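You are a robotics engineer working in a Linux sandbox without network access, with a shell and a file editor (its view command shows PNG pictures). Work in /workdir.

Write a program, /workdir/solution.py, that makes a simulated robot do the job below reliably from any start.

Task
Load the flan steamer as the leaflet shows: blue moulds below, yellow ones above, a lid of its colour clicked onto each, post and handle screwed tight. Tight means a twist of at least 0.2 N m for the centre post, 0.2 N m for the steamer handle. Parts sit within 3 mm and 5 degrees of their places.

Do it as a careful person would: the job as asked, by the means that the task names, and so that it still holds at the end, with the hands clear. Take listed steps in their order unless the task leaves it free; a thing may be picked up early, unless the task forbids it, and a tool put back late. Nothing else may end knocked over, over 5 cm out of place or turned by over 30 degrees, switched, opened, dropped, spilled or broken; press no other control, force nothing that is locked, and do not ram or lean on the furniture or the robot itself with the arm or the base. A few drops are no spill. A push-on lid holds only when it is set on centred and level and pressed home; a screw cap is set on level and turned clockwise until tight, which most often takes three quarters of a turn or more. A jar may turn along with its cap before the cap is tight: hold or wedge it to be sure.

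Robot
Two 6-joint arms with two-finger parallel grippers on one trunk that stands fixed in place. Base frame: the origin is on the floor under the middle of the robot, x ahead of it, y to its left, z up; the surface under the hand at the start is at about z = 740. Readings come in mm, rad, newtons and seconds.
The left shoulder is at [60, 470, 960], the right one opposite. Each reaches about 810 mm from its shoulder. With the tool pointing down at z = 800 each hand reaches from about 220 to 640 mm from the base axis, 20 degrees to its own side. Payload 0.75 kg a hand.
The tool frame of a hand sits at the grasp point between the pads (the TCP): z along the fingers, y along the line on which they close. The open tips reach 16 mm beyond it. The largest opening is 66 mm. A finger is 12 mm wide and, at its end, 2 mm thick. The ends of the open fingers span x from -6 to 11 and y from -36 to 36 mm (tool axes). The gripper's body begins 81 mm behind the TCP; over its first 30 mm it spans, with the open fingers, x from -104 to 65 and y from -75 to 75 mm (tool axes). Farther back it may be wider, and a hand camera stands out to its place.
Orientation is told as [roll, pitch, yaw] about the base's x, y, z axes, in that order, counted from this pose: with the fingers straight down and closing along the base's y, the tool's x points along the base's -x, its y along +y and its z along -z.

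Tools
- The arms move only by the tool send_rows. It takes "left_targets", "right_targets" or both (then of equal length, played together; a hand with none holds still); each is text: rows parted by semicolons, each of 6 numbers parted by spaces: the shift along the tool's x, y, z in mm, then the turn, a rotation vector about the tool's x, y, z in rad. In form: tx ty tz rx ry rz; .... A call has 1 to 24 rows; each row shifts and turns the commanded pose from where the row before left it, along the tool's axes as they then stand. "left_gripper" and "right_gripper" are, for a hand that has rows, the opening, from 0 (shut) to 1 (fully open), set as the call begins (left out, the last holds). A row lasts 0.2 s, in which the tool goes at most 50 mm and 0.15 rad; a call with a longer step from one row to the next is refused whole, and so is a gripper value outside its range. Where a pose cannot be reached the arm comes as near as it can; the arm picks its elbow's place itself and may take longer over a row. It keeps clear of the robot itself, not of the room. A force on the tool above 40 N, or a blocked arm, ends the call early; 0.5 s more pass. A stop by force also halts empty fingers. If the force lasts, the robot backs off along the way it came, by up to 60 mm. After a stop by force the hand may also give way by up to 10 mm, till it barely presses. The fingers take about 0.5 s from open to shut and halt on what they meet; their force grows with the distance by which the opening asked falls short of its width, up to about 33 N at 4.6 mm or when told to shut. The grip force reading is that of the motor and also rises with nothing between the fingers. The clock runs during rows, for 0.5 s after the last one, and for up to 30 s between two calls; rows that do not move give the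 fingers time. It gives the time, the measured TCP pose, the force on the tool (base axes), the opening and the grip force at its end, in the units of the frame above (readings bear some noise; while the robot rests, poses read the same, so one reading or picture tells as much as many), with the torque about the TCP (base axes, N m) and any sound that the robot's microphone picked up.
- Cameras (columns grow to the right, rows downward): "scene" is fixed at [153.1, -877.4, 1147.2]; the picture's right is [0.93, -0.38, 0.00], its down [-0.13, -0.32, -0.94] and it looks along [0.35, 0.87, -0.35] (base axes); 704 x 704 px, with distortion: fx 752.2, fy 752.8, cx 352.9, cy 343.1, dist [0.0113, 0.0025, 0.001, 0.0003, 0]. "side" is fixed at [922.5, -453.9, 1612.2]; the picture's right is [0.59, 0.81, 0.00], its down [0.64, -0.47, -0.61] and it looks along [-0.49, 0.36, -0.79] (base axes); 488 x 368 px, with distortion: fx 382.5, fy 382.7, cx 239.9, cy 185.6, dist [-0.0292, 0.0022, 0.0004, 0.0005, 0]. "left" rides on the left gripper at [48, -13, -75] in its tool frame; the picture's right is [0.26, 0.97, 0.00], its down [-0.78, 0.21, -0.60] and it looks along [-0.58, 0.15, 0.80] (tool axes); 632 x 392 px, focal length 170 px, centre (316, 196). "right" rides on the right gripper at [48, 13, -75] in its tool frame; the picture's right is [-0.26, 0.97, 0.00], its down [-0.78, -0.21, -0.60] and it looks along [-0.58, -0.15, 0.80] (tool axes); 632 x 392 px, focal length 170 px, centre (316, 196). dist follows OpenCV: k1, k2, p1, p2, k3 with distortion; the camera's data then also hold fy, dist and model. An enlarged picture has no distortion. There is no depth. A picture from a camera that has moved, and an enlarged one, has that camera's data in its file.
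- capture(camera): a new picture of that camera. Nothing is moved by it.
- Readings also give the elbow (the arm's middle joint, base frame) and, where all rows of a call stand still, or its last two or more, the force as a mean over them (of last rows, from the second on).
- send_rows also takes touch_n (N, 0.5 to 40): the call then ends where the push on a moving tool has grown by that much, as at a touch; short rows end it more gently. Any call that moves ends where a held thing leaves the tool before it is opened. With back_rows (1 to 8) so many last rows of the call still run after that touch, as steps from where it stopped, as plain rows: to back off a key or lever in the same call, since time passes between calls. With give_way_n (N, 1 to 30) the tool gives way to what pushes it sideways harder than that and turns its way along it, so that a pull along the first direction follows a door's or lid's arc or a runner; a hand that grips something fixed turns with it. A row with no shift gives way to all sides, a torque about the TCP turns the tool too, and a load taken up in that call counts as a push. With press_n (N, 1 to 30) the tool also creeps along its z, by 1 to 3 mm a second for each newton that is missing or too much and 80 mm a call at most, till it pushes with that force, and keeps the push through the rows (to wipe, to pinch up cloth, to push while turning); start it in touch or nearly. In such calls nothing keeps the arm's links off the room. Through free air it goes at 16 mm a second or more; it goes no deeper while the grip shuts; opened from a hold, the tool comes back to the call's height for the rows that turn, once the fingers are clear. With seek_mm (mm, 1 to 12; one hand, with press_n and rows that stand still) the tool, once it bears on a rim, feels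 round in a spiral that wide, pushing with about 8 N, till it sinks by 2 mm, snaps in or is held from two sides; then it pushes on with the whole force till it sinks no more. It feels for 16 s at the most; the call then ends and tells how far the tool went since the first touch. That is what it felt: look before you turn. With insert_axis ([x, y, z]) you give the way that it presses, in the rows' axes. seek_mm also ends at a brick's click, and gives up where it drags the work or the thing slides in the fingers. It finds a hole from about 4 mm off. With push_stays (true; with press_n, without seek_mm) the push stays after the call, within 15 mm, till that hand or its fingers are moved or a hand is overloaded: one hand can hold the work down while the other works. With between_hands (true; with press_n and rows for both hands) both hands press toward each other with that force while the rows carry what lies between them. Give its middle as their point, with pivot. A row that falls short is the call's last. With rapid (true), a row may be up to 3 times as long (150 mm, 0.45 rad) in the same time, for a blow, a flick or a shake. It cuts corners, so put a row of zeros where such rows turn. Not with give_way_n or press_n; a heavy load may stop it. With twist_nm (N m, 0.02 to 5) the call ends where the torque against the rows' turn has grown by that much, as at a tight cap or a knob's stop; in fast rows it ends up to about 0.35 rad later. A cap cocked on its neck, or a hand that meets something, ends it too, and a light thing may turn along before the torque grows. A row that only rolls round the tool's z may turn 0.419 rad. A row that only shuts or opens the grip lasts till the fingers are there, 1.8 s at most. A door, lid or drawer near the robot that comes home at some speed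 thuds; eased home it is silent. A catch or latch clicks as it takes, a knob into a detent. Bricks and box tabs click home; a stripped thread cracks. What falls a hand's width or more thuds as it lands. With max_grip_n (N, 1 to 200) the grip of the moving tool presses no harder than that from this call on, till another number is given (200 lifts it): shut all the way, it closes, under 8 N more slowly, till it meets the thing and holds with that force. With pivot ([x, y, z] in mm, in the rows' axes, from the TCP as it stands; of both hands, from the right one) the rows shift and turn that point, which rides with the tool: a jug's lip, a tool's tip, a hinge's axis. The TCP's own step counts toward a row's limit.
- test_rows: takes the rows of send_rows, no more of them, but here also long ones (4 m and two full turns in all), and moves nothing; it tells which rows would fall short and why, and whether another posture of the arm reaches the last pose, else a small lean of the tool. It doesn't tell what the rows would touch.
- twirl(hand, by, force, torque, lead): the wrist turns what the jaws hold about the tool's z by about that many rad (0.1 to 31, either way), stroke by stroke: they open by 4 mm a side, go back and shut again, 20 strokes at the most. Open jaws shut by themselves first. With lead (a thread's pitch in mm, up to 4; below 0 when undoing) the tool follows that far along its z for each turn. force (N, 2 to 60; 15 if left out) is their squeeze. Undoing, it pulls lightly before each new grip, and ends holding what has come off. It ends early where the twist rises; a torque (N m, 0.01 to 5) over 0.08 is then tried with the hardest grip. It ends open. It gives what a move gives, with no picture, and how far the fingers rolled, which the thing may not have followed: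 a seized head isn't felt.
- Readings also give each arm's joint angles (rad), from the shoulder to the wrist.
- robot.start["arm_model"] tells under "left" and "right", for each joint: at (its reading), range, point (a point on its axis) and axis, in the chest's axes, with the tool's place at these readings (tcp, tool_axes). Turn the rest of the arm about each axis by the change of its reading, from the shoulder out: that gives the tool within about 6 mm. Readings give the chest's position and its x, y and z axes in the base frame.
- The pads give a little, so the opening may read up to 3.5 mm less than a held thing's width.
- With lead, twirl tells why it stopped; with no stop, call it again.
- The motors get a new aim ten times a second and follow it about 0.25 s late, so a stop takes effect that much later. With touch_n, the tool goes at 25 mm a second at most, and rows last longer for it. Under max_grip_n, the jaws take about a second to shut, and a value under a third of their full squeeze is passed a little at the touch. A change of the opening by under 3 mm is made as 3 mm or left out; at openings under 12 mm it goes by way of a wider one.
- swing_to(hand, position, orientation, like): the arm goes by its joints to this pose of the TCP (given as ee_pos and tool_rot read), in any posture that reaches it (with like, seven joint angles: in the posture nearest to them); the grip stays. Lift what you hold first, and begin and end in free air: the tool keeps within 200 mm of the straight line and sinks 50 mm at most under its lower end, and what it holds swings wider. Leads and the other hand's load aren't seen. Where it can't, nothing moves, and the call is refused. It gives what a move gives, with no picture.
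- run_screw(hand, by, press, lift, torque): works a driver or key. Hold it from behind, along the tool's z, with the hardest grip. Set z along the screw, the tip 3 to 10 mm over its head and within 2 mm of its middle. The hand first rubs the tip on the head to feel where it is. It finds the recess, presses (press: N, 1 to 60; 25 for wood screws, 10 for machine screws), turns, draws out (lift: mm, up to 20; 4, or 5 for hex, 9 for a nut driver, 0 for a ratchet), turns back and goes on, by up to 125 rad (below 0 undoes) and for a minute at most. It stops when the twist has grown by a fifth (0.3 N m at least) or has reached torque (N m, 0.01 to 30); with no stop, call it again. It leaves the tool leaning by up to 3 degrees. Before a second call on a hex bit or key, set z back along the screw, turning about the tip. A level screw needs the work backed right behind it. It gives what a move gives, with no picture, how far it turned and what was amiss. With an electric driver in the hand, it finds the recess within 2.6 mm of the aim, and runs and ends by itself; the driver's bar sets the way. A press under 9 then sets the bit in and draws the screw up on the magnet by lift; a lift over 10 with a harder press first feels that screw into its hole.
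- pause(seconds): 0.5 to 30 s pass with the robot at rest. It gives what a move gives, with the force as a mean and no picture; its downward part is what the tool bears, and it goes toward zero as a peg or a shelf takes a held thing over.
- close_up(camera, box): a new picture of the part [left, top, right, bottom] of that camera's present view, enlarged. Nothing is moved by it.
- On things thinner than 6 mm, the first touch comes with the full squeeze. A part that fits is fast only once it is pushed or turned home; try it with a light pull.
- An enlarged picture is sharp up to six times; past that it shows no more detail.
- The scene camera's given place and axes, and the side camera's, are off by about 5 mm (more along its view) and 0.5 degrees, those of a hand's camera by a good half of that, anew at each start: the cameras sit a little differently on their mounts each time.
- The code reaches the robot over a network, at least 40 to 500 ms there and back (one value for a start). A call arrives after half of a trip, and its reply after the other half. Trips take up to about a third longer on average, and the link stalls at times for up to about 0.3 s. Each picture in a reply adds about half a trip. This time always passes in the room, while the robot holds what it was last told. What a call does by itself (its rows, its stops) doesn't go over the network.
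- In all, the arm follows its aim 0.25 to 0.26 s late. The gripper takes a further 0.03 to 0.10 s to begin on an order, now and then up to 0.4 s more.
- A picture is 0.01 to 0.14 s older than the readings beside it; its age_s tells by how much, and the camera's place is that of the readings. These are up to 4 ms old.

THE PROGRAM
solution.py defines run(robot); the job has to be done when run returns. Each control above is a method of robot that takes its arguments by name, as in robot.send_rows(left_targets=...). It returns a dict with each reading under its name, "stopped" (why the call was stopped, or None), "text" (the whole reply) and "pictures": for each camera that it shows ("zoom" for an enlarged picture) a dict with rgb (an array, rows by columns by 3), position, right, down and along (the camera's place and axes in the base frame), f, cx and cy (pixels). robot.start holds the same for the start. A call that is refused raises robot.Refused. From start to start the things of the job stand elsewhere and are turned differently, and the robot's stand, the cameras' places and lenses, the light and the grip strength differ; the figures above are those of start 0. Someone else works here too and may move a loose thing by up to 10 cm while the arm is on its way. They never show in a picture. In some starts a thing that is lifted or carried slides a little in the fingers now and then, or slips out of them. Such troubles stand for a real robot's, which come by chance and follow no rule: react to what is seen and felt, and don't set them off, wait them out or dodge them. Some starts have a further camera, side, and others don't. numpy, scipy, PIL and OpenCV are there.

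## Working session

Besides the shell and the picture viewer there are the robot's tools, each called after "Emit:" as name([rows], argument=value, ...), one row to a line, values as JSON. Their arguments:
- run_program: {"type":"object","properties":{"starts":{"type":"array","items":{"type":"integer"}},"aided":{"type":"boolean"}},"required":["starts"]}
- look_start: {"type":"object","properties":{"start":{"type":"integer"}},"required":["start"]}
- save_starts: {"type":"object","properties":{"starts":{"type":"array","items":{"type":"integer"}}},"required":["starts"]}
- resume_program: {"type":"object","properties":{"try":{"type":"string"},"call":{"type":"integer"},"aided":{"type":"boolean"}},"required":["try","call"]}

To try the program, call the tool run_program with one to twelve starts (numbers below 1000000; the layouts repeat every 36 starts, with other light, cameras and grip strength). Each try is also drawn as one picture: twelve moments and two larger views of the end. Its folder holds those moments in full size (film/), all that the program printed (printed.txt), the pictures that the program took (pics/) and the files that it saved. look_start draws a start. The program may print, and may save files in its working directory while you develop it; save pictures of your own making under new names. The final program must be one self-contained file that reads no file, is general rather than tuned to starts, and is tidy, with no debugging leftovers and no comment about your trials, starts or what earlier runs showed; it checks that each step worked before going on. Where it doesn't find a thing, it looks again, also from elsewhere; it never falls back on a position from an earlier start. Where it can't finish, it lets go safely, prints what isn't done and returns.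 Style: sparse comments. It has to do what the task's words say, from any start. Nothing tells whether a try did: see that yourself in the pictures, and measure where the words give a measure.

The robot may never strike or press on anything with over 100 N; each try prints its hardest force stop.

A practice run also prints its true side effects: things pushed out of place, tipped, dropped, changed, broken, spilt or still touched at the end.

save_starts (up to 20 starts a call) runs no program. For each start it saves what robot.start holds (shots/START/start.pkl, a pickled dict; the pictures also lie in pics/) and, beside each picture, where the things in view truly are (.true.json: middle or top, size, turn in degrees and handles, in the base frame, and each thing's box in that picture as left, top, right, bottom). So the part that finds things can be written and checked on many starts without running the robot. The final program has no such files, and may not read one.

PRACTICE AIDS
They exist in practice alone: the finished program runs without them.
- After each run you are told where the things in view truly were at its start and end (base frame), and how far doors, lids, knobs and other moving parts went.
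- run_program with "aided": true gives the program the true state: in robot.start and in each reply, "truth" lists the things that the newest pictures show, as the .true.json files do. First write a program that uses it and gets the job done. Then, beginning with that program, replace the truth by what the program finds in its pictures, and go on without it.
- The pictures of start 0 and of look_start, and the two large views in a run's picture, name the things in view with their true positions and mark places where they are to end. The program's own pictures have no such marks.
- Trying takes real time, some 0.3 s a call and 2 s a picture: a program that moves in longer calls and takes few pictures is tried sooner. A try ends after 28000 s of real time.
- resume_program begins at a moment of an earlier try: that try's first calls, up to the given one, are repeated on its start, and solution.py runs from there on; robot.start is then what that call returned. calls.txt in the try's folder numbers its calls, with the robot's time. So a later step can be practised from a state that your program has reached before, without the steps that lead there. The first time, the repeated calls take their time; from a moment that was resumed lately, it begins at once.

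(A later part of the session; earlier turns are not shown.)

```bash
cd /workdir; for n in 7 3 5; do echo "== $n"; grep -E "DROP|FOUND|TRUE|HAUL|TROUBLE|sight|held|slid|gripped|LAID" runs/048_start$n/log.txt | awk '/DROP/{p=1} p' | cut -c1-190 | head -48; done
```

```text
== 7
DROP post [442.4 253.7 740.2] 150.48
FOUND post [422.9 212.3 754.5] [ 73.9 -66.4  11.4]
TRUE lying pan(440 80 764 y-90 t0) post(433 222 754 y59 t83)
  v028 sight handle | [575.7  46.  753. ] lean 0.4 yaw 1.7 sh 0.80 n 82
  v029 sight handle | [575.4  45.9 752.9] lean 0.4 yaw 1.6 sh 0.88 n 147
  v030 sight handle | [575.8  45.9 753.5] lean 0.4 yaw 0.7 sh 0.87 n 148
gripped handle 34.6 29.6
  v031 held handle | [576.6  47.1 779.5] lean 0.6 yaw 1.1 sh 0.88 n 151
   slid [ 0.4 -0.4 -0.6  0.6  0.8 -0.6] w 34.6
DROP handle [553.  -52.4 740.2] 331.9
FOUND handle [520.2 -13.5 757.2] [-80.2 -59.8   0.5]
TRUE lying pan(440 80 764 y-90 t0) post(433 222 754 y59 t83)
HAUL handle [520.2 -13.5 757.2] right [ 362.1 -328.7  749.6] depth 13 6 roll -32.97 z [ 11.6  67.4 -72.9]
  v053 sight handle | [555.1   5.6 757.1] lean 74.2 yaw 1.9 sh 0.36 n 117
TROUBLE the handle is not where it was 
FOUND handle [511.5 -42.1 767.5] [-68.6  63.2 -35.9]
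TRUE lying pan(440 80 764 y-90 t0) post(433 222 754 y59 t83)
HAUL handle [511.5 -42.1 767.5] right [ 362.1 -328.7  749.6] depth 11 12 roll 22.32 z [ 51.7   7.7 -85.2]
  v084 sight handle | [550.7 -62.3 775.7] lean 105.1 yaw 16.3 sh 0.36 n 97
TROUBLE the handle is not where it was 
FOUND handle [518.3 -28.7 756.2] [-97.2  13.3  19.5]
TRUE lying pan(440 80 764 y-90 t0) post(433 222 754 y59 t83)
HAUL handle [518.3 -28.7 756.2] right [ 362.1 -328.7  749.6] depth 11 12 roll -21.34 z [ 12.6  34.4 -93. ]
  v106 sight handle | [565.4 -35.  739.5] lean 70.7 yaw -13.3 sh 0.37 n 105
TROUBLE the handle is not where it was 
FOUND handle [516.5 -17.1 757. ] [-80.  -59.9   2.2]
TRUE lying pan(440 80 764 y-90 t0) post(433 222 754 y59 t83)
HAUL handle [516.5 -17.1 757. ] right [ 362.1 -328.7  749.6] depth 13 6 roll -35.17 z [  8.9  69.  -71.9]
  v143 sight handle | [555.    5.5 757.1] lean 75.4 yaw 21.2 sh 0.40 n 114
TROUBLE the handle is not where it was 
FOUND handle [503.  -16.  767.6] [  5.  -93.9 -34.2]
TRUE lying pan(440 80 764 y-90 t0) post(433 222 754 y59 t83)
HAUL handle [503.  -16.  767.6] right [ 362.1 -328.7  749.6] depth 15 6 roll -32.59 z [ 55.7  31.  -77. ]
  v198 sight handle | [497.8  29.2 778.8] lean 105.0 yaw 0.6 sh 0.39 n 100
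TROUBLE the handle is not where it was 
== 3
DROP post [579.2 206.1 741. ] 102.16
FOUND post [581.5 204.9 754.7] [ 20.1 -97.2  11.9]
TRUE lying pan(440 130 764 y-90 t0) post(574 188 755 y-167 t84)
  v030 sight handle | [645.5  89.4 756.2] lean 0.1 yaw 3.7 sh 0.84 n 107
  v032 sight handle | [644.8  88.9 755.7] lean 0.0 yaw 5.4 sh 0.88 n 160
gripped handle 34.4 33.2
  v033 held handle | [643.7  88.2 780.2] lean 1.4 yaw 5.6 sh 0.78 n 158
   slid [-0.3 -0.6 -1.   0.7 -1.1 -0.5] w 34.4
DROP handle [535.  247.6 741. ] 323.31
FOUND handle [500.6 269.9 762.7] [ 77.8 -58.1  24.1]
TRUE lying pan(440 130 764 y-90 t0) post(587 191 754 y-167 t84)
HAUL handle [500.6 269.9 762.7] left [358.4 465.2 749.7] depth 11 12 roll -31.12 z [-35.1 -38.  -85.6]
  v035 sight handle | [473.4 296.5 763. ] lean 82.5 yaw -10.8 sh 0.46 n 133
TROUBLE the handle is not where it was 
FOUND handle [536.3 240.7 757.4] [-71.7  65.6  23.6]
TRUE lying pan(440 130 764 y-90 t0) post(587 191 754 y-167 t84)
HAUL handle [536.3 240.7 757.4] left [358.4 465.2 749.7] depth 11 12 roll 33.43 z [-32.3 -44.7 -83.4]
  v038 sight handle | [572.7 215.1 749.3] lean 80.0 yaw 9.8 sh 0.70 n 110
  v039 sight handle | [574.3 217.1 749.5] lean 81.7 yaw 6.9 sh 0.83 n 157
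  v040 sight handle | [575.1 218.3 750.1] lean 81.6 yaw 6.7 sh 0.89 n 157
  v041 sight handle | [575.4 218.9 751.1] lean 82.4 yaw 7.0 sh 0.86 n 153
gripped handle 34.4 33.9
  v042 held handle | [572.4 217.1 771.9] lean 81.0 yaw 5.9 sh 0.99 n 135
   slid [-0.7  1.1  2.2 -0.  -1.7  0.8] w 34.4
  v043 held handle | [360.4 464.6 804.5] lean 81.5 yaw -169.7 sh 0.97 n 154
   slid [-0.3 -0.   0.5 -0.  -0.3  0.1] w 34.4
LAID [397.5 464.  754.4] [99.  -2.4 14.2]
TRUE laid pan(440 130 764 y-90 t0) post(587 191 754 y-167 t84)
  v044 sight handle | [359.7 471.1 747. ] lean 81.2 yaw -165.9 sh 0.78 n 106
  v045 sight handle | [360.5 469.1 748.9] lean 81.6 yaw -162.5 sh 0.96 n 161
gripped handle 34.4 32.9
  v046 held handle | [362.2 470.5 772.9] lean 81.1 yaw -161.6 sh 0.91 n 118
   slid [ 0.1 -0.5  0.2  0.3 -0.1 -0.5] w 34.4
  v047 held handle | [398.5 465.1 795.3] lean 0.5 yaw -119.3 sh 0.94 n 116
   slid [ 0.2  0.  -0.1  0.  -0.1 -0. ] w 34.4
TRUE stood pan(440 130 764 y-90 t0) post(587 191 754 y-167 t84)
== 5
DROP post [564.7 184.  740. ] 184.93
FOUND post [559.8 187.3 755.6] [98.3 12.2 13.6]
TRUE lying pan(440 80 764 y-90 t0) post(557 187 755 y-81 t84)
HAUL post [559.8 187.3 755.6] left [372.4 392.7 748.7] depth 11 12 roll 21.06 z [ -8.9 -36.4 -92.7]
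  v030 sight post | [509.  178.9 746.7] lean 85.5 yaw -19.6 sh 0.77 n 134
  v031 sight post | [508.4 177.8 747.5] lean 85.3 yaw -16.7 sh 0.64 n 196
gripped post 28.5 32.6
  TEXT 84.5 ['stopped in row 3 (left hand): the held thing left the tool; the commanded pose is now the measured one'] ['stopped in row 3 (left hand)']
TROUBLE the post slipped out of the fingers 
FOUND post [564.7 175.2 754.5] [99.5  7.5  6. ]
TRUE lying pan(440 80 764 y-90 t0) post(562 176 754 y-81 t84)
HAUL post [564.7 175.2 754.5] left [372.4 392.7 748.7] depth 15 6 roll -32.81 z [  9.1 -53.8 -83.8]
  v033 sight post | [513.6 170.3 747.5] lean 84.4 yaw 10.4 sh 0.80 n 158
  v034 sight post | [513.7 170.8 747.9] lean 83.9 yaw 10.7 sh 0.78 n 219
gripped post 28.5 32.8
  v035 held post | [512.4 171.1 768.6] lean 84.6 yaw 11.7 sh 0.82 n 200
   slid [-0.6 -0.6  0.1 -0.1 -0.1 -1. ] w 28.5
  v036 held post | [372.8 392.  803.7] lean 82.1 yaw 19.9 sh 0.74 n 200
   slid [-0.  -0.1  0.2 -0.  -0.1 -0.1] w 28.5
LAID [423.7 380.7 752.3] [ 96.2 -22.6  15.5]
TRUE laid pan(440 80 764 y-90 t0) post(421 385 755 y-96 t84)
  v037 sight post | [373.2 397.  745.5] lean 84.0 yaw 22.0 sh 0.71 n 136
  v038 sight post | [374.3 395.4 748.7] lean 85.9 yaw 23.8 sh 0.71 n 211
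gripped post 28.6 33.1
  v039 held post | [376.2 395.8 772.5] lean 85.6 yaw 25.4 sh 0.54 n 158
   slid [-0.1 -0.2  0.5  0.8  0.3 -1. ] w 28.6
  v040 held post | [527.3 476.1 794.7] lean 0.5 yaw 80.1 sh 0.67 n 158
   slid [ 0.1  0.1 -0.4 -0.3 -0.8  0.3] w 28.6
TRUE stood pan(440 80 764 y-90 t0) post(530 481 789 y3 t0)
  v041 sight handle | [594.8  15.4 755.6] lean 0.6 yaw 5.5 sh 0.86 n 108
  v042 sight handle | [594.4  16.1 756. ] lean 0.5 yaw 8.2 sh 0.92 n 158
gripped handle 34.4 33.0
  v043 held handle | [593.2  16.8 778.4] lean 1.2 yaw 8.8 sh 0.77 n 147
   slid [ 0.1 -0.6  0.4  0.8 -0.6 -0.5] w 34.4
DROP handle [490.3 248.7 740. ] 105.11
FOUND handle [482.3 273.9 756.4] [ 22.6 -96.7  11.7]
TRUE lying pan(440 80 764 y-90 t0) post(530 481 789 y3 t0)
HAUL handle [482.3 273.9 756.4] left [383.5 390.  749.2] depth 11 12 roll 34.95 z [ 50.5  28.7 -81.4]
  v045 sight handle | [474.3 309.3 748.5] lean 80.4 yaw 14.6 sh 0.83 n 120
  v046 sight handle | [474.5 308.8 748.8] lean 79.9 yaw 14.4 sh 0.92 n 175
gripped handle 34.6 33.1
  v047 held handle | [475.2 309.2 771.1] lean 79.5 yaw 15.6 sh 0.88 n 153
   slid [ 0.7 -0.8  1.3  0.1  0.5 -1. ] w 34.6
  v048 held handle | [385.  390.9 804.2] lean 81.4 yaw 39.8 sh 0.91 n 159
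   slid [ 0.  -0.1  0.1 -0.  -0.2  0. ] w 34.6
LAID [421.5 380.9 755.1] [ 95.9 -24.2  14.5]
TRUE laid pan(440 80 764 y-90 t0) post(530 481 789 y3 t0)
  v049 sight handle | [381.6 381.4 748.3] lean 81.4 yaw 31.4 sh 0.88 n 99
```

```bash
cd /workdir; cat dev/mont.py; for n in 1 9 11 13 15; do echo "== $n"; grep -E "FOUND|TRUE lying|HAUL|TROUBLE|sight|held|slid|gripped" runs/048_start$n/log.txt | awk '/HAUL/{p=7} p>0{print; p--}' | cut -c1-170; done; sed -n 166,411p dev/p1_vision.py
```

```text
import sys
from PIL import Image, ImageDraw
def mont(files,out,cols=3,scale=1.0):
    ims=[Image.open(f).convert('RGB') if isinstance(f,str) else Image.fromarray(f) for f in files]
    ims=[i.resize((int(i.width*scale),int(i.height*scale))) for i in ims]
    w=max(i.width for i in ims); h=max(i.height for i in ims)
    rows=(len(ims)+cols-1)//cols
    W=Image.new('RGB',(w*cols,h*rows))
    for k,(i,f) in enumerate(zip(ims,files)):
        if isinstance(f,str): ImageDraw.Draw(i).text((3,3),f.split('/')[-1],fill=(0,255,0))
        W.paste(i,((k%cols)*w,(k//cols)*h))
    W.save(out)
if __name__=='__main__':
    mont(sys.argv[4:],sys.argv[1],int(sys.argv[2]),float(sys.argv[3]))
== 1
HAUL post [483.7 324.2 754.2] left [372.8 558.8 748.6] depth 11 12 roll -22.37 z [-37.8  -7.1 -92.3]
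  v027 sight post | [500.5 275.3 748.3] lean 87.0 yaw 2.8 sh 0.76 n 134
  v028 sight post | [501.3 275.4 748.4] lean 86.9 yaw 1.4 sh 0.64 n 206
gripped post 28.8 28.1
  v029 held post | [497.6 275.8 769.9] lean 86.7 yaw 0.8 sh 0.59 n 166
   slid [ 0.6  0.2  0.9 -0.   0.6  0.4] w 28.8
  v030 held post | [374.2 559.2 803.6] lean 82.0 yaw -104.2 sh 0.89 n 166
== 9
HAUL post [477.9 173.  755.9] left [341.4 309.6 748.9] depth 11 12 roll -21.87 z [-24.6 -29.6 -92.3]
  v030 sight post | [429.6 189.6 747.1] lean 83.6 yaw -2.4 sh 0.80 n 144
  v031 sight post | [428.9 188.8 747.5] lean 84.9 yaw -2.5 sh 0.72 n 191
  v032 sight post | [428.9 189.  748.3] lean 85.3 yaw -3.4 sh 0.71 n 195
gripped post 28.8 25.8
  v033 held post | [427.2 188.8 772.5] lean 85.7 yaw -3.3 sh 0.80 n 176
   slid [-1.1  0.4 -0.6  0.  -0.6 -0.2] w 28.8
== 11
HAUL handle [541.7 237.1 756. ] left [396.7 346.1 749.4] depth 11 12 roll 21.66 z [ 35.3  13.5 -92.6]
  v031 sight handle | [523.2 270.3 748.7] lean 82.4 yaw 10.7 sh 0.78 n 140
  v032 sight handle | [523.2 270.2 748.6] lean 82.0 yaw 7.9 sh 0.78 n 188
gripped handle 34.3 27.1
  v033 held handle | [522.4 271.3 770.4] lean 83.1 yaw 8.6 sh 0.90 n 172
   slid [ 0.7  0.2  0.4 -0.1  1.  -0.3] w 34.3
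  v034 held handle | [398.7 344.2 804. ] lean 79.9 yaw 25.1 sh 0.95 n 173
== 13
HAUL post [514.3 212.7 754.1] left [265.8 397.3 748.8] depth 11 12 roll -20.68 z [  4.9 -36.7 -92.9]
  v026 sight post | [462.4 220.6 748. ] lean 83.3 yaw -24.0 sh 0.86 n 163
  v027 sight post | [463.1 220.6 747.9] lean 83.4 yaw -24.0 sh 0.88 n 206
gripped post 28.6 26.5
  v028 held post | [462.3 221.1 770.4] lean 83.7 yaw -24.2 sh 0.92 n 191
   slid [ 0.5  0.5 -0.2  0.   0.2  0.1] w 28.6
  v029 held post | [266.8 396.7 803.8] lean 81.6 yaw -15.0 sh 0.95 n 189
HAUL handle [556.7 199.1 755.2] left [346.4 465.2 749.7] depth 11 12 roll -25.38 z [ 19.5 -41.  -89.1]
  v040 sight handle | [518.2 194.  749.1] lean 82.0 yaw -17.8 sh 0.83 n 139
  v041 sight handle | [517.9 193.7 749.5] lean 81.7 yaw -17.1 sh 0.78 n 186
  v042 sight handle | [518.7 194.1 749.6] lean 81.8 yaw -17.8 sh 0.77 n 185
gripped handle 34.5 26.8
  v043 held handle | [518.5 193.1 773.6] lean 81.1 yaw -17.4 sh 0.94 n 167
   slid [ 0.2  0.2  1.1 -0.1 -0.8 -0.1] w 34.5
== 15
HAUL post [524.7 191.2 754.1] left [255.7 563.1 748.9] depth 15 6 roll 33.76 z [ 47.8  29.9 -82.6]
  v040 sight post | [493.5 233.5 748.3] lean 84.7 yaw -0.6 sh 0.91 n 158
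  v041 sight post | [493.1 233.5 748.8] lean 84.8 yaw -0.7 sh 0.90 n 215
gripped post 28.6 27.7
  v042 held post | [491.3 234.9 770.2] lean 85.2 yaw 1.2 sh 0.73 n 212
   slid [-0.  -1.2 -0.1 -0.1  0.8 -1.4] w 28.6
  v043 held post | [254.2 563.9 802.1] lean 82.2 yaw 40.0 sh 0.92 n 215

# ---------------------------------------------------------------- pictures

WORK_AREA = np.array([[255, -520], [820, 760]])
HUES = {"red": lambda red, blue, light: (red + blue > 0.25) & (red > 0.4),
        "blue": lambda red, blue, light: red - blue < -0.02,
        "yellow": lambda red, blue, light: red + blue < -0.17,
        "grey": lambda red, blue, light: (np.abs(red - blue - 0.15) < 0.17) & (light > -0.45),
        "dark": lambda red, blue, light: (np.abs(red - blue - 0.25) < 0.3) & (light < -0.45),
        "wood": lambda red, blue, light: np.hypot(red - 0.33, blue + 0.3) < 0.17,
        "pine": lambda red, blue, light: (red + blue < -0.05) & (red - blue > 0.45) & (light > 0)}


class View:
    """One picture with its camera's pose; `hidden` are convex clouds of points that block it."""

    def __init__(self, picture, pose, hidden=()):
        self.pose, self.f = pose, picture["f"]
        self.centre = np.array([picture["cx"], picture["cy"]])
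        self.rgb = cv2.GaussianBlur(np.asarray(picture["rgb"], np.float32), (0, 0), 0.6)
        log = np.log(cv2.GaussianBlur(self.rgb, (0, 0), 0.6) + 12)
        self.look = np.dstack([log[..., 0] - log[..., 1], log[..., 2] - log[..., 1], log.max(2)])
        self.size, self.plain = np.array(self.rgb.shape[1::-1]), None
        self.free = np.ones(self.rgb.shape[:2], np.uint8)
        for cloud in hidden:
            cv2.fillConvexPoly(self.free, cv2.convexHull(self.project(cloud).astype(np.int32)), 0)
        self.free = cv2.erode(self.free, np.ones((9, 9), np.uint8), borderValue=0)

    def project(self, points):
        local = apply(inv(self.pose), points)
        return local[:, :2] / np.maximum(local[:, 2:], 3) * self.f + self.centre

    def rays(self, uv):
        rays = np.c_[(uv - self.centre) / self.f, np.ones(len(uv))] @ self.pose[:3, :3].T
        return rays / np.linalg.norm(rays, axis=1)[:, None]

    def sees(self, points):
        uv = np.clip(self.project(points), 0, self.size - 1).round().astype(int)
        return (self.free[uv[:, 1], uv[:, 0]] > 0) & (apply(inv(self.pose), points)[:, 2] > 15)

    def scale(self, point):
        """Pixels per mm at a point."""
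        return self.f / np.linalg.norm(point - self.pose[:3, 3])

    def sample(self, image, points):
        uv = np.clip(self.project(points), 0, self.size - 1).round().astype(int)
        return image[uv[:, 1], uv[:, 0]] * self.sees(points)

    def tinted(self, hue):
        """Which pixels have this hue, with the table's wood as the measure of light and colour cast."""
        if self.plain is None:
            points = np.c_[np.mgrid[280:680:8, -440:640:8].reshape(2, -1).T, np.full(50 * 135, TABLE)]
            uv = self.project(points[self.sees(points)]).round().astype(int)
            wood = self.look[uv[:, 1], uv[:, 0]]
            wood = wood[np.abs(wood[:, :2] - LOOK[0, :2]).max(1) < 0.2]
            cast = np.median(wood, axis=0) - LOOK[0] if len(wood) > 20 else [0, 0, np.median(self.look[..., 2])]
            self.plain = np.moveaxis(self.look - cast, 2, 0)
        return HUES[hue](*self.plain)

    def blobs(self, hue, radii, height, known):
        """Middles of rings or discs of the hue at this height, other than the known clouds; best first."""
        mask = self.tinted(hue).astype(np.float32)
        for cloud in known:
            if self.sees(cloud).any():
                cv2.fillConvexPoly(mask, cv2.convexHull(self.project(cloud).astype(np.int32)), 0)
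        (x0, y0), (x1, y1) = WORK_AREA + [[-120], [120]]
        cells = np.mgrid[x0:x1:3, y0:y1:3]
        points = np.c_[cells.reshape(2, -1).T, np.full(cells[0].size, height)]
        plan = self.sample(mask, points).reshape(cells[0].shape).astype(np.float32)
        r = np.hypot(*np.mgrid[-135:136:3, -135:136:3])
        on, outside, within = (cv2.filter2D(plan, -1, zone / max(zone.sum(), 1)) for zone in (
            (r >= radii[0]) & (r <= radii[1]), (r > radii[1] + 8) & (r < radii[1] + 30), r < radii[0] - 4))
        score = cv2.GaussianBlur(on - outside - within, (0, 0), 2)
        peaks = (score >= cv2.dilate(score, np.ones((int(radii[1] / 1.5) | 1,) * 2, np.uint8))) & (score > 0.08)
        points = points[peaks.ravel()][np.argsort(-score[peaks])]
        return points[((points[:, :2] > WORK_AREA[0]) & (points[:, :2] < WORK_AREA[1])).all(1)]

    def cast(self, uv, bodies):
        rays = self.rays(uv)
        depth, material = np.full(len(uv), np.inf), np.zeros(len(uv), int)
        for shape, pose in bodies:
            eye, local = apply(inv(pose), self.pose[:3, 3]), rays @ pose[:3, :3]
            miss = np.linalg.norm(np.cross(local, [0, 0, shape.height / 2] - eye), axis=1)
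            near = np.flatnonzero(miss < np.hypot(shape.radius, shape.height / 2))
            if len(near):
                d, m = shape.cast(eye, local[near])
                material[near] = np.where(d < depth[near], m, material[near])
                depth[near] = np.minimum(d, depth[near])
        return depth, material

    def edges(self, bodies, others=()):
        """The bodies' visible edges: points, normals in the picture, and the change of look across them."""
        points, tangents, eye = [], [], self.pose[:3, 3]
        for shape, pose in bodies:
            p, t = shape.contours(apply(inv(pose), eye), max(4 / self.scale(pose[:3, 3]), 1.2))
            points.append(apply(pose, p))
            tangents.append(t @ pose[:3, :3].T)
        points, tangents = np.concatenate(points), np.concatenate(tangents)
        seen = self.sees(points)
        points, tangents = points[seen], tangents[seen]
        uv = self.project(points)
        normals = (self.project(points + 0.1 * tangents) - uv)[:, ::-1] * [1, -1]
        normals /= np.linalg.norm(normals, axis=1)[:, None] + 1e-9
        depth, material = self.cast(np.r_[uv + 0.35 * normals, uv - 0.35 * normals], [*bodies, *others])
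        depth, (outer, inner) = depth.reshape(2, -1), material.reshape(2, -1)
        change = LOOK[outer] - LOOK[inner]
        faint = np.linalg.norm(change, axis=1) < 0.3
        change[faint] = 0
        keep = (np.abs(depth.min(0) - np.linalg.norm(points - eye, axis=1)) < 2 + 4 / self.scale(bodies[0][1][:3, 3]))
        keep &= (outer != inner) & (~faint | (outer == MIRROR) | (inner == MIRROR))
        return points[keep], normals[keep], change[keep]

    def across(self, image, uv, normals, offsets):
        at = (uv[:, None] + normals[:, None] * offsets[..., None]).astype(np.float32)
        return cv2.remap(image, at[..., 0], at[..., 1], cv2.INTER_LINEAR, borderMode=cv2.BORDER_REPLICATE)

    def responses(self, uv, normals, change, reach):
        """How well the picture matches each edge at whole pixels from -reach to reach; 1 is as expected."""
        look = self.across(self.look, uv, normals, np.arange(-reach - 1.5, reach + 2))
        step = look[:, 3:] - look[:, :-3]
        strength = (change ** 2).sum(1)[:, None]
        signed = np.einsum("ntc,nc->nt", step, change) / np.maximum(strength, 1e-6)
        plain = np.linalg.norm(step, axis=2)
        return np.where(strength > 0, signed + 0.5 * np.tanh(plain / 0.5) * (signed > -0.1), np.tanh(plain / 0.4))

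    def match(self, uv, normals, change, reach):
        """Offset of the best match along each normal, nan where there is none."""
        response = self.responses(uv, normals, change, reach + 1)
        mid, t = response[:, 1:-1], np.arange(-reach, reach + 1)
        peak = (mid >= response[:, :-2]) & (mid >= response[:, 2:]) & (mid > 0.25)
        score = peak * np.sqrt(np.clip(mid, 0, 1.5)) * np.exp(-(t / reach) ** 2)
        offsets = t[score.argmax(1)][:, None] + np.arange(-2, 2.1, 0.5)
        slope = (np.diff(self.across(self.rgb, uv, normals, offsets), axis=1) ** 2).sum(2) + 1e-3
        found = (slope * (offsets[:, 1:] - 0.25)).sum(1) / slope.sum(1)
        return np.where(peak.any(1), found, np.nan)

    def jacobian(self, points, normals, centre):
        """Pixels along each normal per shift, and per turn about the centre."""
        local = apply(inv(self.pose), points)
        slope = np.c_[normals, -(normals * local[:, :2]).sum(1) / local[:, 2]] * (self.f / local[:, 2:])
        slope = slope @ self.pose[:3, :3].T
        return np.c_[slope, np.cross(points - centre, slope)]


class Fit:
    """Where a rigid group of bodies really stands in a view, starting from a guess of its pose.

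    `spread` is how far the guess may be off (mm across, mm up, rad of lean, rad of yaw); `search` widens the
    first step by so many mm, `search_yaw` by so many rad."""

    def __init__(self, view, pose, parts, others=(), spread=(5, 3, 0.03, 0.03), search=0.0, search_yaw=0.0):
        self.view, self.pose, self.parts, self.others = view, pose, parts, others
        self.share, self.count, self.information = 0.0, 0, np.zeros((6, 6))
        self.prior = np.diag(1 / np.array(spread, float)[[0, 0, 1, 2, 2, 3]] ** 2)
        if search:
            self.search(search, search_yaw)
        if search > 15 or search_yaw:
            self.search(max(5, search / 7), min(search_yaw, 0.05))
        guess = self.pose
        for reaches in ((7, 5, 4), (2.5, 1.5), (1.0, 0.6, 0.6))[search <= 15:]:
            self.refine(guess, reaches)

    def edges(self):
        return self.view.edges([(shape, self.pose @ place) for shape, place in self.parts], self.others)

    def search(self, span, turn):
        points, normals, change = self.edges()
        if len(points) < 12:
            return
        some = np.unique(np.linspace(0, len(points) - 1, 260).astype(int))
        points, normals, change = points[some], normals[some], change[some]
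        view, centre = self.view, self.pose[:3, 3]
        step = max(span / 16, 1.2 / view.scale(centre), 0.7)
        ticks = np.arange(-round(span / step), round(span / step) + 1) * step
        shifts = np.array([(x, y, 0) for x in ticks for y in ticks if np.hypot(x, y) <= span + step / 2])
        width = max(1.5, 0.75 * step * view.scale(centre))
        look = cv2.GaussianBlur(view.look, (0, 0), width / 2) if width > 1.6 else view.look
        strength, best = (change ** 2).sum(1), (-np.inf, None)
        for yaw in np.linspace(-turn, turn, 2 * int(np.ceil(turn / max(0.035, span / 700))) + 1):
            R = rot((self.pose[:3, 2] if lean_of(self.pose) < 35 * DEG else UP) * yaw)
            moved = ((points - centre) @ R.T + centre + shifts[:, None]).reshape(-1, 3)
            uv = view.project(moved).reshape(len(shifts), -1, 2)
            a, b = (cv2.remap(look, (uv + s * width * normals).astype(np.float32), None, cv2.INTER_LINEAR,
                              borderMode=cv2.BORDER_REPLICATE) for s in (1, -1))
            signed = np.clip(np.einsum("snc,nc->sn", a - b, change) / np.maximum(strength, 1e-6), -0.3, 0.8)
            score = np.where(strength > 0, signed, np.minimum(np.linalg.norm(a - b, axis=2), 0.3))
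            score = (score * view.sees(moved).reshape(len(shifts), -1)).sum(1)
            if score.max() > best[0]:
                best = score.max(), frame(centre + shifts[score.argmax()], R @ self.pose[:3, :3])
        self.pose = best[1]

    def refine(self, guess, reaches):
        points, normals, change = self.edges()
        self.share, self.count = 0.0, len(points)
        if self.count < 12:
            return
        view, local = self.view, apply(inv(self.pose), points)
        scale = view.scale(points.mean(0))
        weight = np.where(change.any(1), 1, 0.4) * min(1, 40 / self.count) / 0.35 ** 2
        slack = max(1.5, self.parts[0][0].slack * scale)
        for reach in reaches:
            reach = int(np.clip(np.ceil(reach * scale), np.ceil(slack), 14))
            uv = view.project(apply(self.pose, local))
            offsets = view.match(uv, normals, change, reach)
            found = ~np.isnan(offsets)
            targets = uv + np.nan_to_num(offsets)[:, None] * normals
            for softness in np.maximum(reach / np.array([2, 3, 5]), 0.7 * slack):
                points = apply(self.pose, local)
                error = ((targets - view.project(points)) * normals).sum(1)
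                J = view.jacobian(points, normals, self.pose[:3, 3])
                w = weight * found / (1 + (error / softness) ** 2) ** 2
                self.information = J.T * w @ J
                step = np.linalg.solve(self.information + self.prior,
                                       J.T @ (w * error) - self.prior @ difference(self.pose, guess))
                self.pose = nudged(self.pose, step)
        self.share = float(np.average(found & (np.abs(error) < slack), weights=weight))

    def mismatch(self):
        """The area in which blue or yellow is seen where it shouldn't be, or is missing, over the bodies' own."""
        view, bodies = self.view, [(shape, self.pose @ place) for shape, place in self.parts]
        uv = view.project(np.concatenate([apply(pose, shape.outline) for shape, pose in bodies]))
        pad = 0.15 * np.ptp(uv, axis=0)
        uv = np.array(np.meshgrid(*np.linspace(uv.min(0) - pad, uv.max(0) + pad, 26).T)).reshape(2, -1).T
        u, v = np.clip(uv, 0, view.size - 1).astype(int).T
        material, free = np.array(MATERIALS)[view.cast(uv, [*bodies, *self.others])[1]], view.free[v, u] > 0
        wrong = (view.tinted("blue")[v, u] & (material != "blue")
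                 | view.tinted("yellow")[v, u] & ~np.isin(material, ["yellow", "custard"])
                 | view.tinted("wood")[v, u] & np.isin(material, ["blue", "yellow"]))
        return (wrong & free).sum() / max((np.isfinite(view.cast(uv, bodies)[0]) & free).sum(), 1)

    def good(self, share=0.55, count=25):
        return self.share >= share and self.count >= count


def best_of(fits, enough, margin=0.0):
    """The best of the fits, which are made one by one until one is good enough; a later one must win by the margin."""
    best = None
    for fit in fits:
        best = fit if best is None or fit.share > best.share + margin else best
        if best.share > enough:
            break
    return best


def alone(shape):
    return [(shape, np.eye(4))]
```

```bash
cd /workdir; grep -E "found handle" runs/048_start7/log.txt | awk '$4>0.5' | cut -c1-120; grep -E "found handle" runs/048_start3/log.txt | cut -c1-120; d=runs/048_start7; python dev/mont.py m.png 3 0.75 $d/v032.jpg $d/v033.jpg $d/v036.jpg $d/v052.jpg $d/v053.jpg $d/v054.jpg $d/v083.jpg $d/v084.jpg $d/v105.jpg runs/048_start3/v034.jpg runs/048_start3/v035.jpg runs/048_start3/v037.jpg
```

```text
  v005 found handle 0.86 | [572.5  42.1 755.4] lean 0.9 yaw 1.6 sh 0.97 n 62
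  v032 found handle 0.52 | [527.   25.5 755.3] lean 85.0 yaw -6.6 sh 0.56 n 65
  v038 found handle 0.51 | [539.3  15.  749. ] lean 78.0 yaw -20.7 sh 0.67 n 54
  v049 found handle 0.54 | [540.6 -71.1 778.2] lean 112.6 yaw 17.0 sh 0.59 n 65
  v052 found handle 0.69 | [554.9  12.6 752.7] lean 89.7 yaw -6.3 sh 0.80 n 61
  v054 found handle 0.60 | [542.2   8.7 757.5] lean 80.3 yaw -8.1 sh 0.66 n 63
  v063 found handle 0.55 | [476.   25.1 776.4] lean 82.3 yaw -10.5 sh 0.56 n 69
  v065 found handle 0.63 | [554.7  -5.4 751.2] lean 80.0 yaw 0.8 sh 0.63 n 75
  v066 found handle 0.54 | [527.4  13.  779. ] lean 90.1 yaw 3.0 sh 0.55 n 68
  v072 found handle 0.56 | [550.6 -60.8 761. ] lean 76.5 yaw -9.8 sh 0.57 n 69
  v082 found handle 0.57 | [525.   26.4 763.2] lean 71.7 yaw -59.8 sh 0.57 n 87
  v083 found handle 0.65 | [548.4 -76.8 770.5] lean 111.1 yaw 3.3 sh 0.65 n 83
  v085 found handle 0.58 | [433.7 -39.1 777.8] lean 56.2 yaw 10.9 sh 0.58 n 85
  v087 found handle 0.56 | [446.8 -21.2 751.6] lean 48.1 yaw -39.2 sh 0.56 n 75
  v089 found handle 0.51 | [544.4 -25.8 776.5] lean 95.3 yaw -23.2 sh 0.51 n 77
  v090 found handle 0.51 | [551.1 -23.7 771.6] lean 102.8 yaw 15.6 sh 0.51 n 72
  v095 found handle 0.62 | [553.2   1.2 753.9] lean 85.4 yaw 7.6 sh 0.62 n 78
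  v096 found handle 0.61 | [552.3  -0.6 746.6] lean 80.1 yaw -1.7 sh 0.63 n 67
  v097 found handle 0.55 | [545.7  12.7 752.3] lean 83.8 yaw 16.4 sh 0.60 n 64
  v098 found handle 0.60 | [542.6   9.4 755.9] lean 80.9 yaw 4.0 sh 0.62 n 68
  v099 found handle 0.57 | [545.   12.2 752. ] lean 82.6 yaw -8.0 sh 0.60 n 66
  v103 found handle 0.54 | [515.4  28.2 775.9] lean 84.0 yaw 24.4 sh 0.58 n 65
  v105 found handle 0.66 | [562.3 -34.5 741.5] lean 78.7 yaw -9.5 sh 0.66 n 72
  v107 found handle 0.60 | [542.4  13.8 752.9] lean 80.7 yaw -18.0 sh 0.67 n 63
  v108 found handle 0.57 | [543.8  14.2 752.4] lean 81.7 yaw -18.5 sh 0.63 n 64
  v115 found handle 0.53 | [511.1  11.8 777.7] lean 71.6 yaw -22.4 sh 0.64 n 57
  v116 found handle 0.53 | [551.7  -4.4 738.7] lean 69.3 yaw 12.0 sh 0.60 n 62
  v118 found handle 0.55 | [435.7 -38.8 775.2] lean 55.8 yaw 5.6 sh 0.55 n 81
  v121 found handle 0.52 | [508.4  26.  779.9] lean 91.1 yaw -9.5 sh 0.59 n 62
  v128 found handle 0.62 | [552.8   0.2 748.5] lean 80.9 yaw -3.6 sh 0.64 n 67
  v137 found handle 0.62 | [540.3 -69.6 772.5] lean 105.0 yaw -1.9 sh 0.73 n 59
  v138 found handle 0.69 | [547.3 -76.1 771.1] lean 110.6 yaw 13.8 sh 0.69 n 92
  v141 found handle 0.64 | [553.2  11.5 751.6] lean 89.8 yaw -8.7 sh 0.74 n 61
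  v142 found handle 0.72 | [554.2  11.5 748.6] lean 88.7 yaw 16.6 sh 0.72 n 80
  v144 found handle 0.57 | [440.   -2.3 772.7] lean 85.7 yaw 21.9 sh 0.57 n 83
  v146 found handle 0.62 | [547.1  11.2 747.4] lean 80.0 yaw -15.7 sh 0.68 n 64
  v152 found handle 0.52 | [439.9 -34.7 748.1] lean 39.8 yaw -20.7 sh 0.53 n 69
  v153 found handle 0.61 | [557.2  -3.6 742.7] lean 76.6 yaw 13.0 sh 0.67 n 64
  v155 found handle 0.56 | [540.   12.1 761.7] lean 85.9 yaw 1.7 sh 0.64 n 62
  v156 found handle 0.57 | [541.9  13.7 753.3] lean 81.8 yaw -14.6 sh 0.61 n 65
  v159 found handle 0.51 | [555.5 -28.1 750.8] lean 85.1 yaw 2.5 sh 0.51 n 70
  v162 found handle 0.55 | [569.6 -14.3 741.4] lean 82.6 yaw 15.6 sh 0.56 n 68
  v164 found handle 0.54 | [520.   24.  771.8] lean 88.2 yaw -11.0 sh 0.62 n 61
  v166 found handle 0.60 | [553.   -3.2 754.6] lean 81.9 yaw 24.4 sh 0.60 n 72
  v174 found handle 0.54 | [538.  -68.1 779.1] lean 108.8 yaw -3.1 sh 0.54 n 88
  v177 found handle 0.65 | [546.5   4.4 776.5] lean 104.5 yaw -13.8 sh 0.65 n 70
  v179 found handle 0.69 | [554.9   9.2 749.8] lean 88.7 yaw 4.2 sh 0.69 n 83
  v191 found handle 0.53 | [511.6  31.4 778.3] lean 84.4 yaw 1.4 sh 0.53 n 98
  v193 found handle 0.61 | [437.4 -33.  760.1] lean 50.6 yaw -22.6 sh 0.61 n 71
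  v196 found handle 0.51 | [501.4  26.6 776.5] lean 109.8 yaw -19.7 sh 0.78 n 46
  v197 found handle 0.68 | [500.4  29.2 775.1] lean 110.0 yaw 3.0 sh 0.73 n 65
  v008 found handle 0.85 | [642.9  90.8 755.4] lean 0.2 yaw 3.7 sh 0.86 n 103
  v034 found handle 0.68 | [471.  292.  753.5] lean 76.1 yaw -8.9 sh 0.69 n 69
  v036 found handle 0.60 | [567.4 213.2 741.5] lean 76.0 yaw -2.0 sh 0.75 n 56
  v037 found handle 0.71 | [569.1 212.3 739.4] lean 76.4 yaw 2.1 sh 0.71 n 77
```

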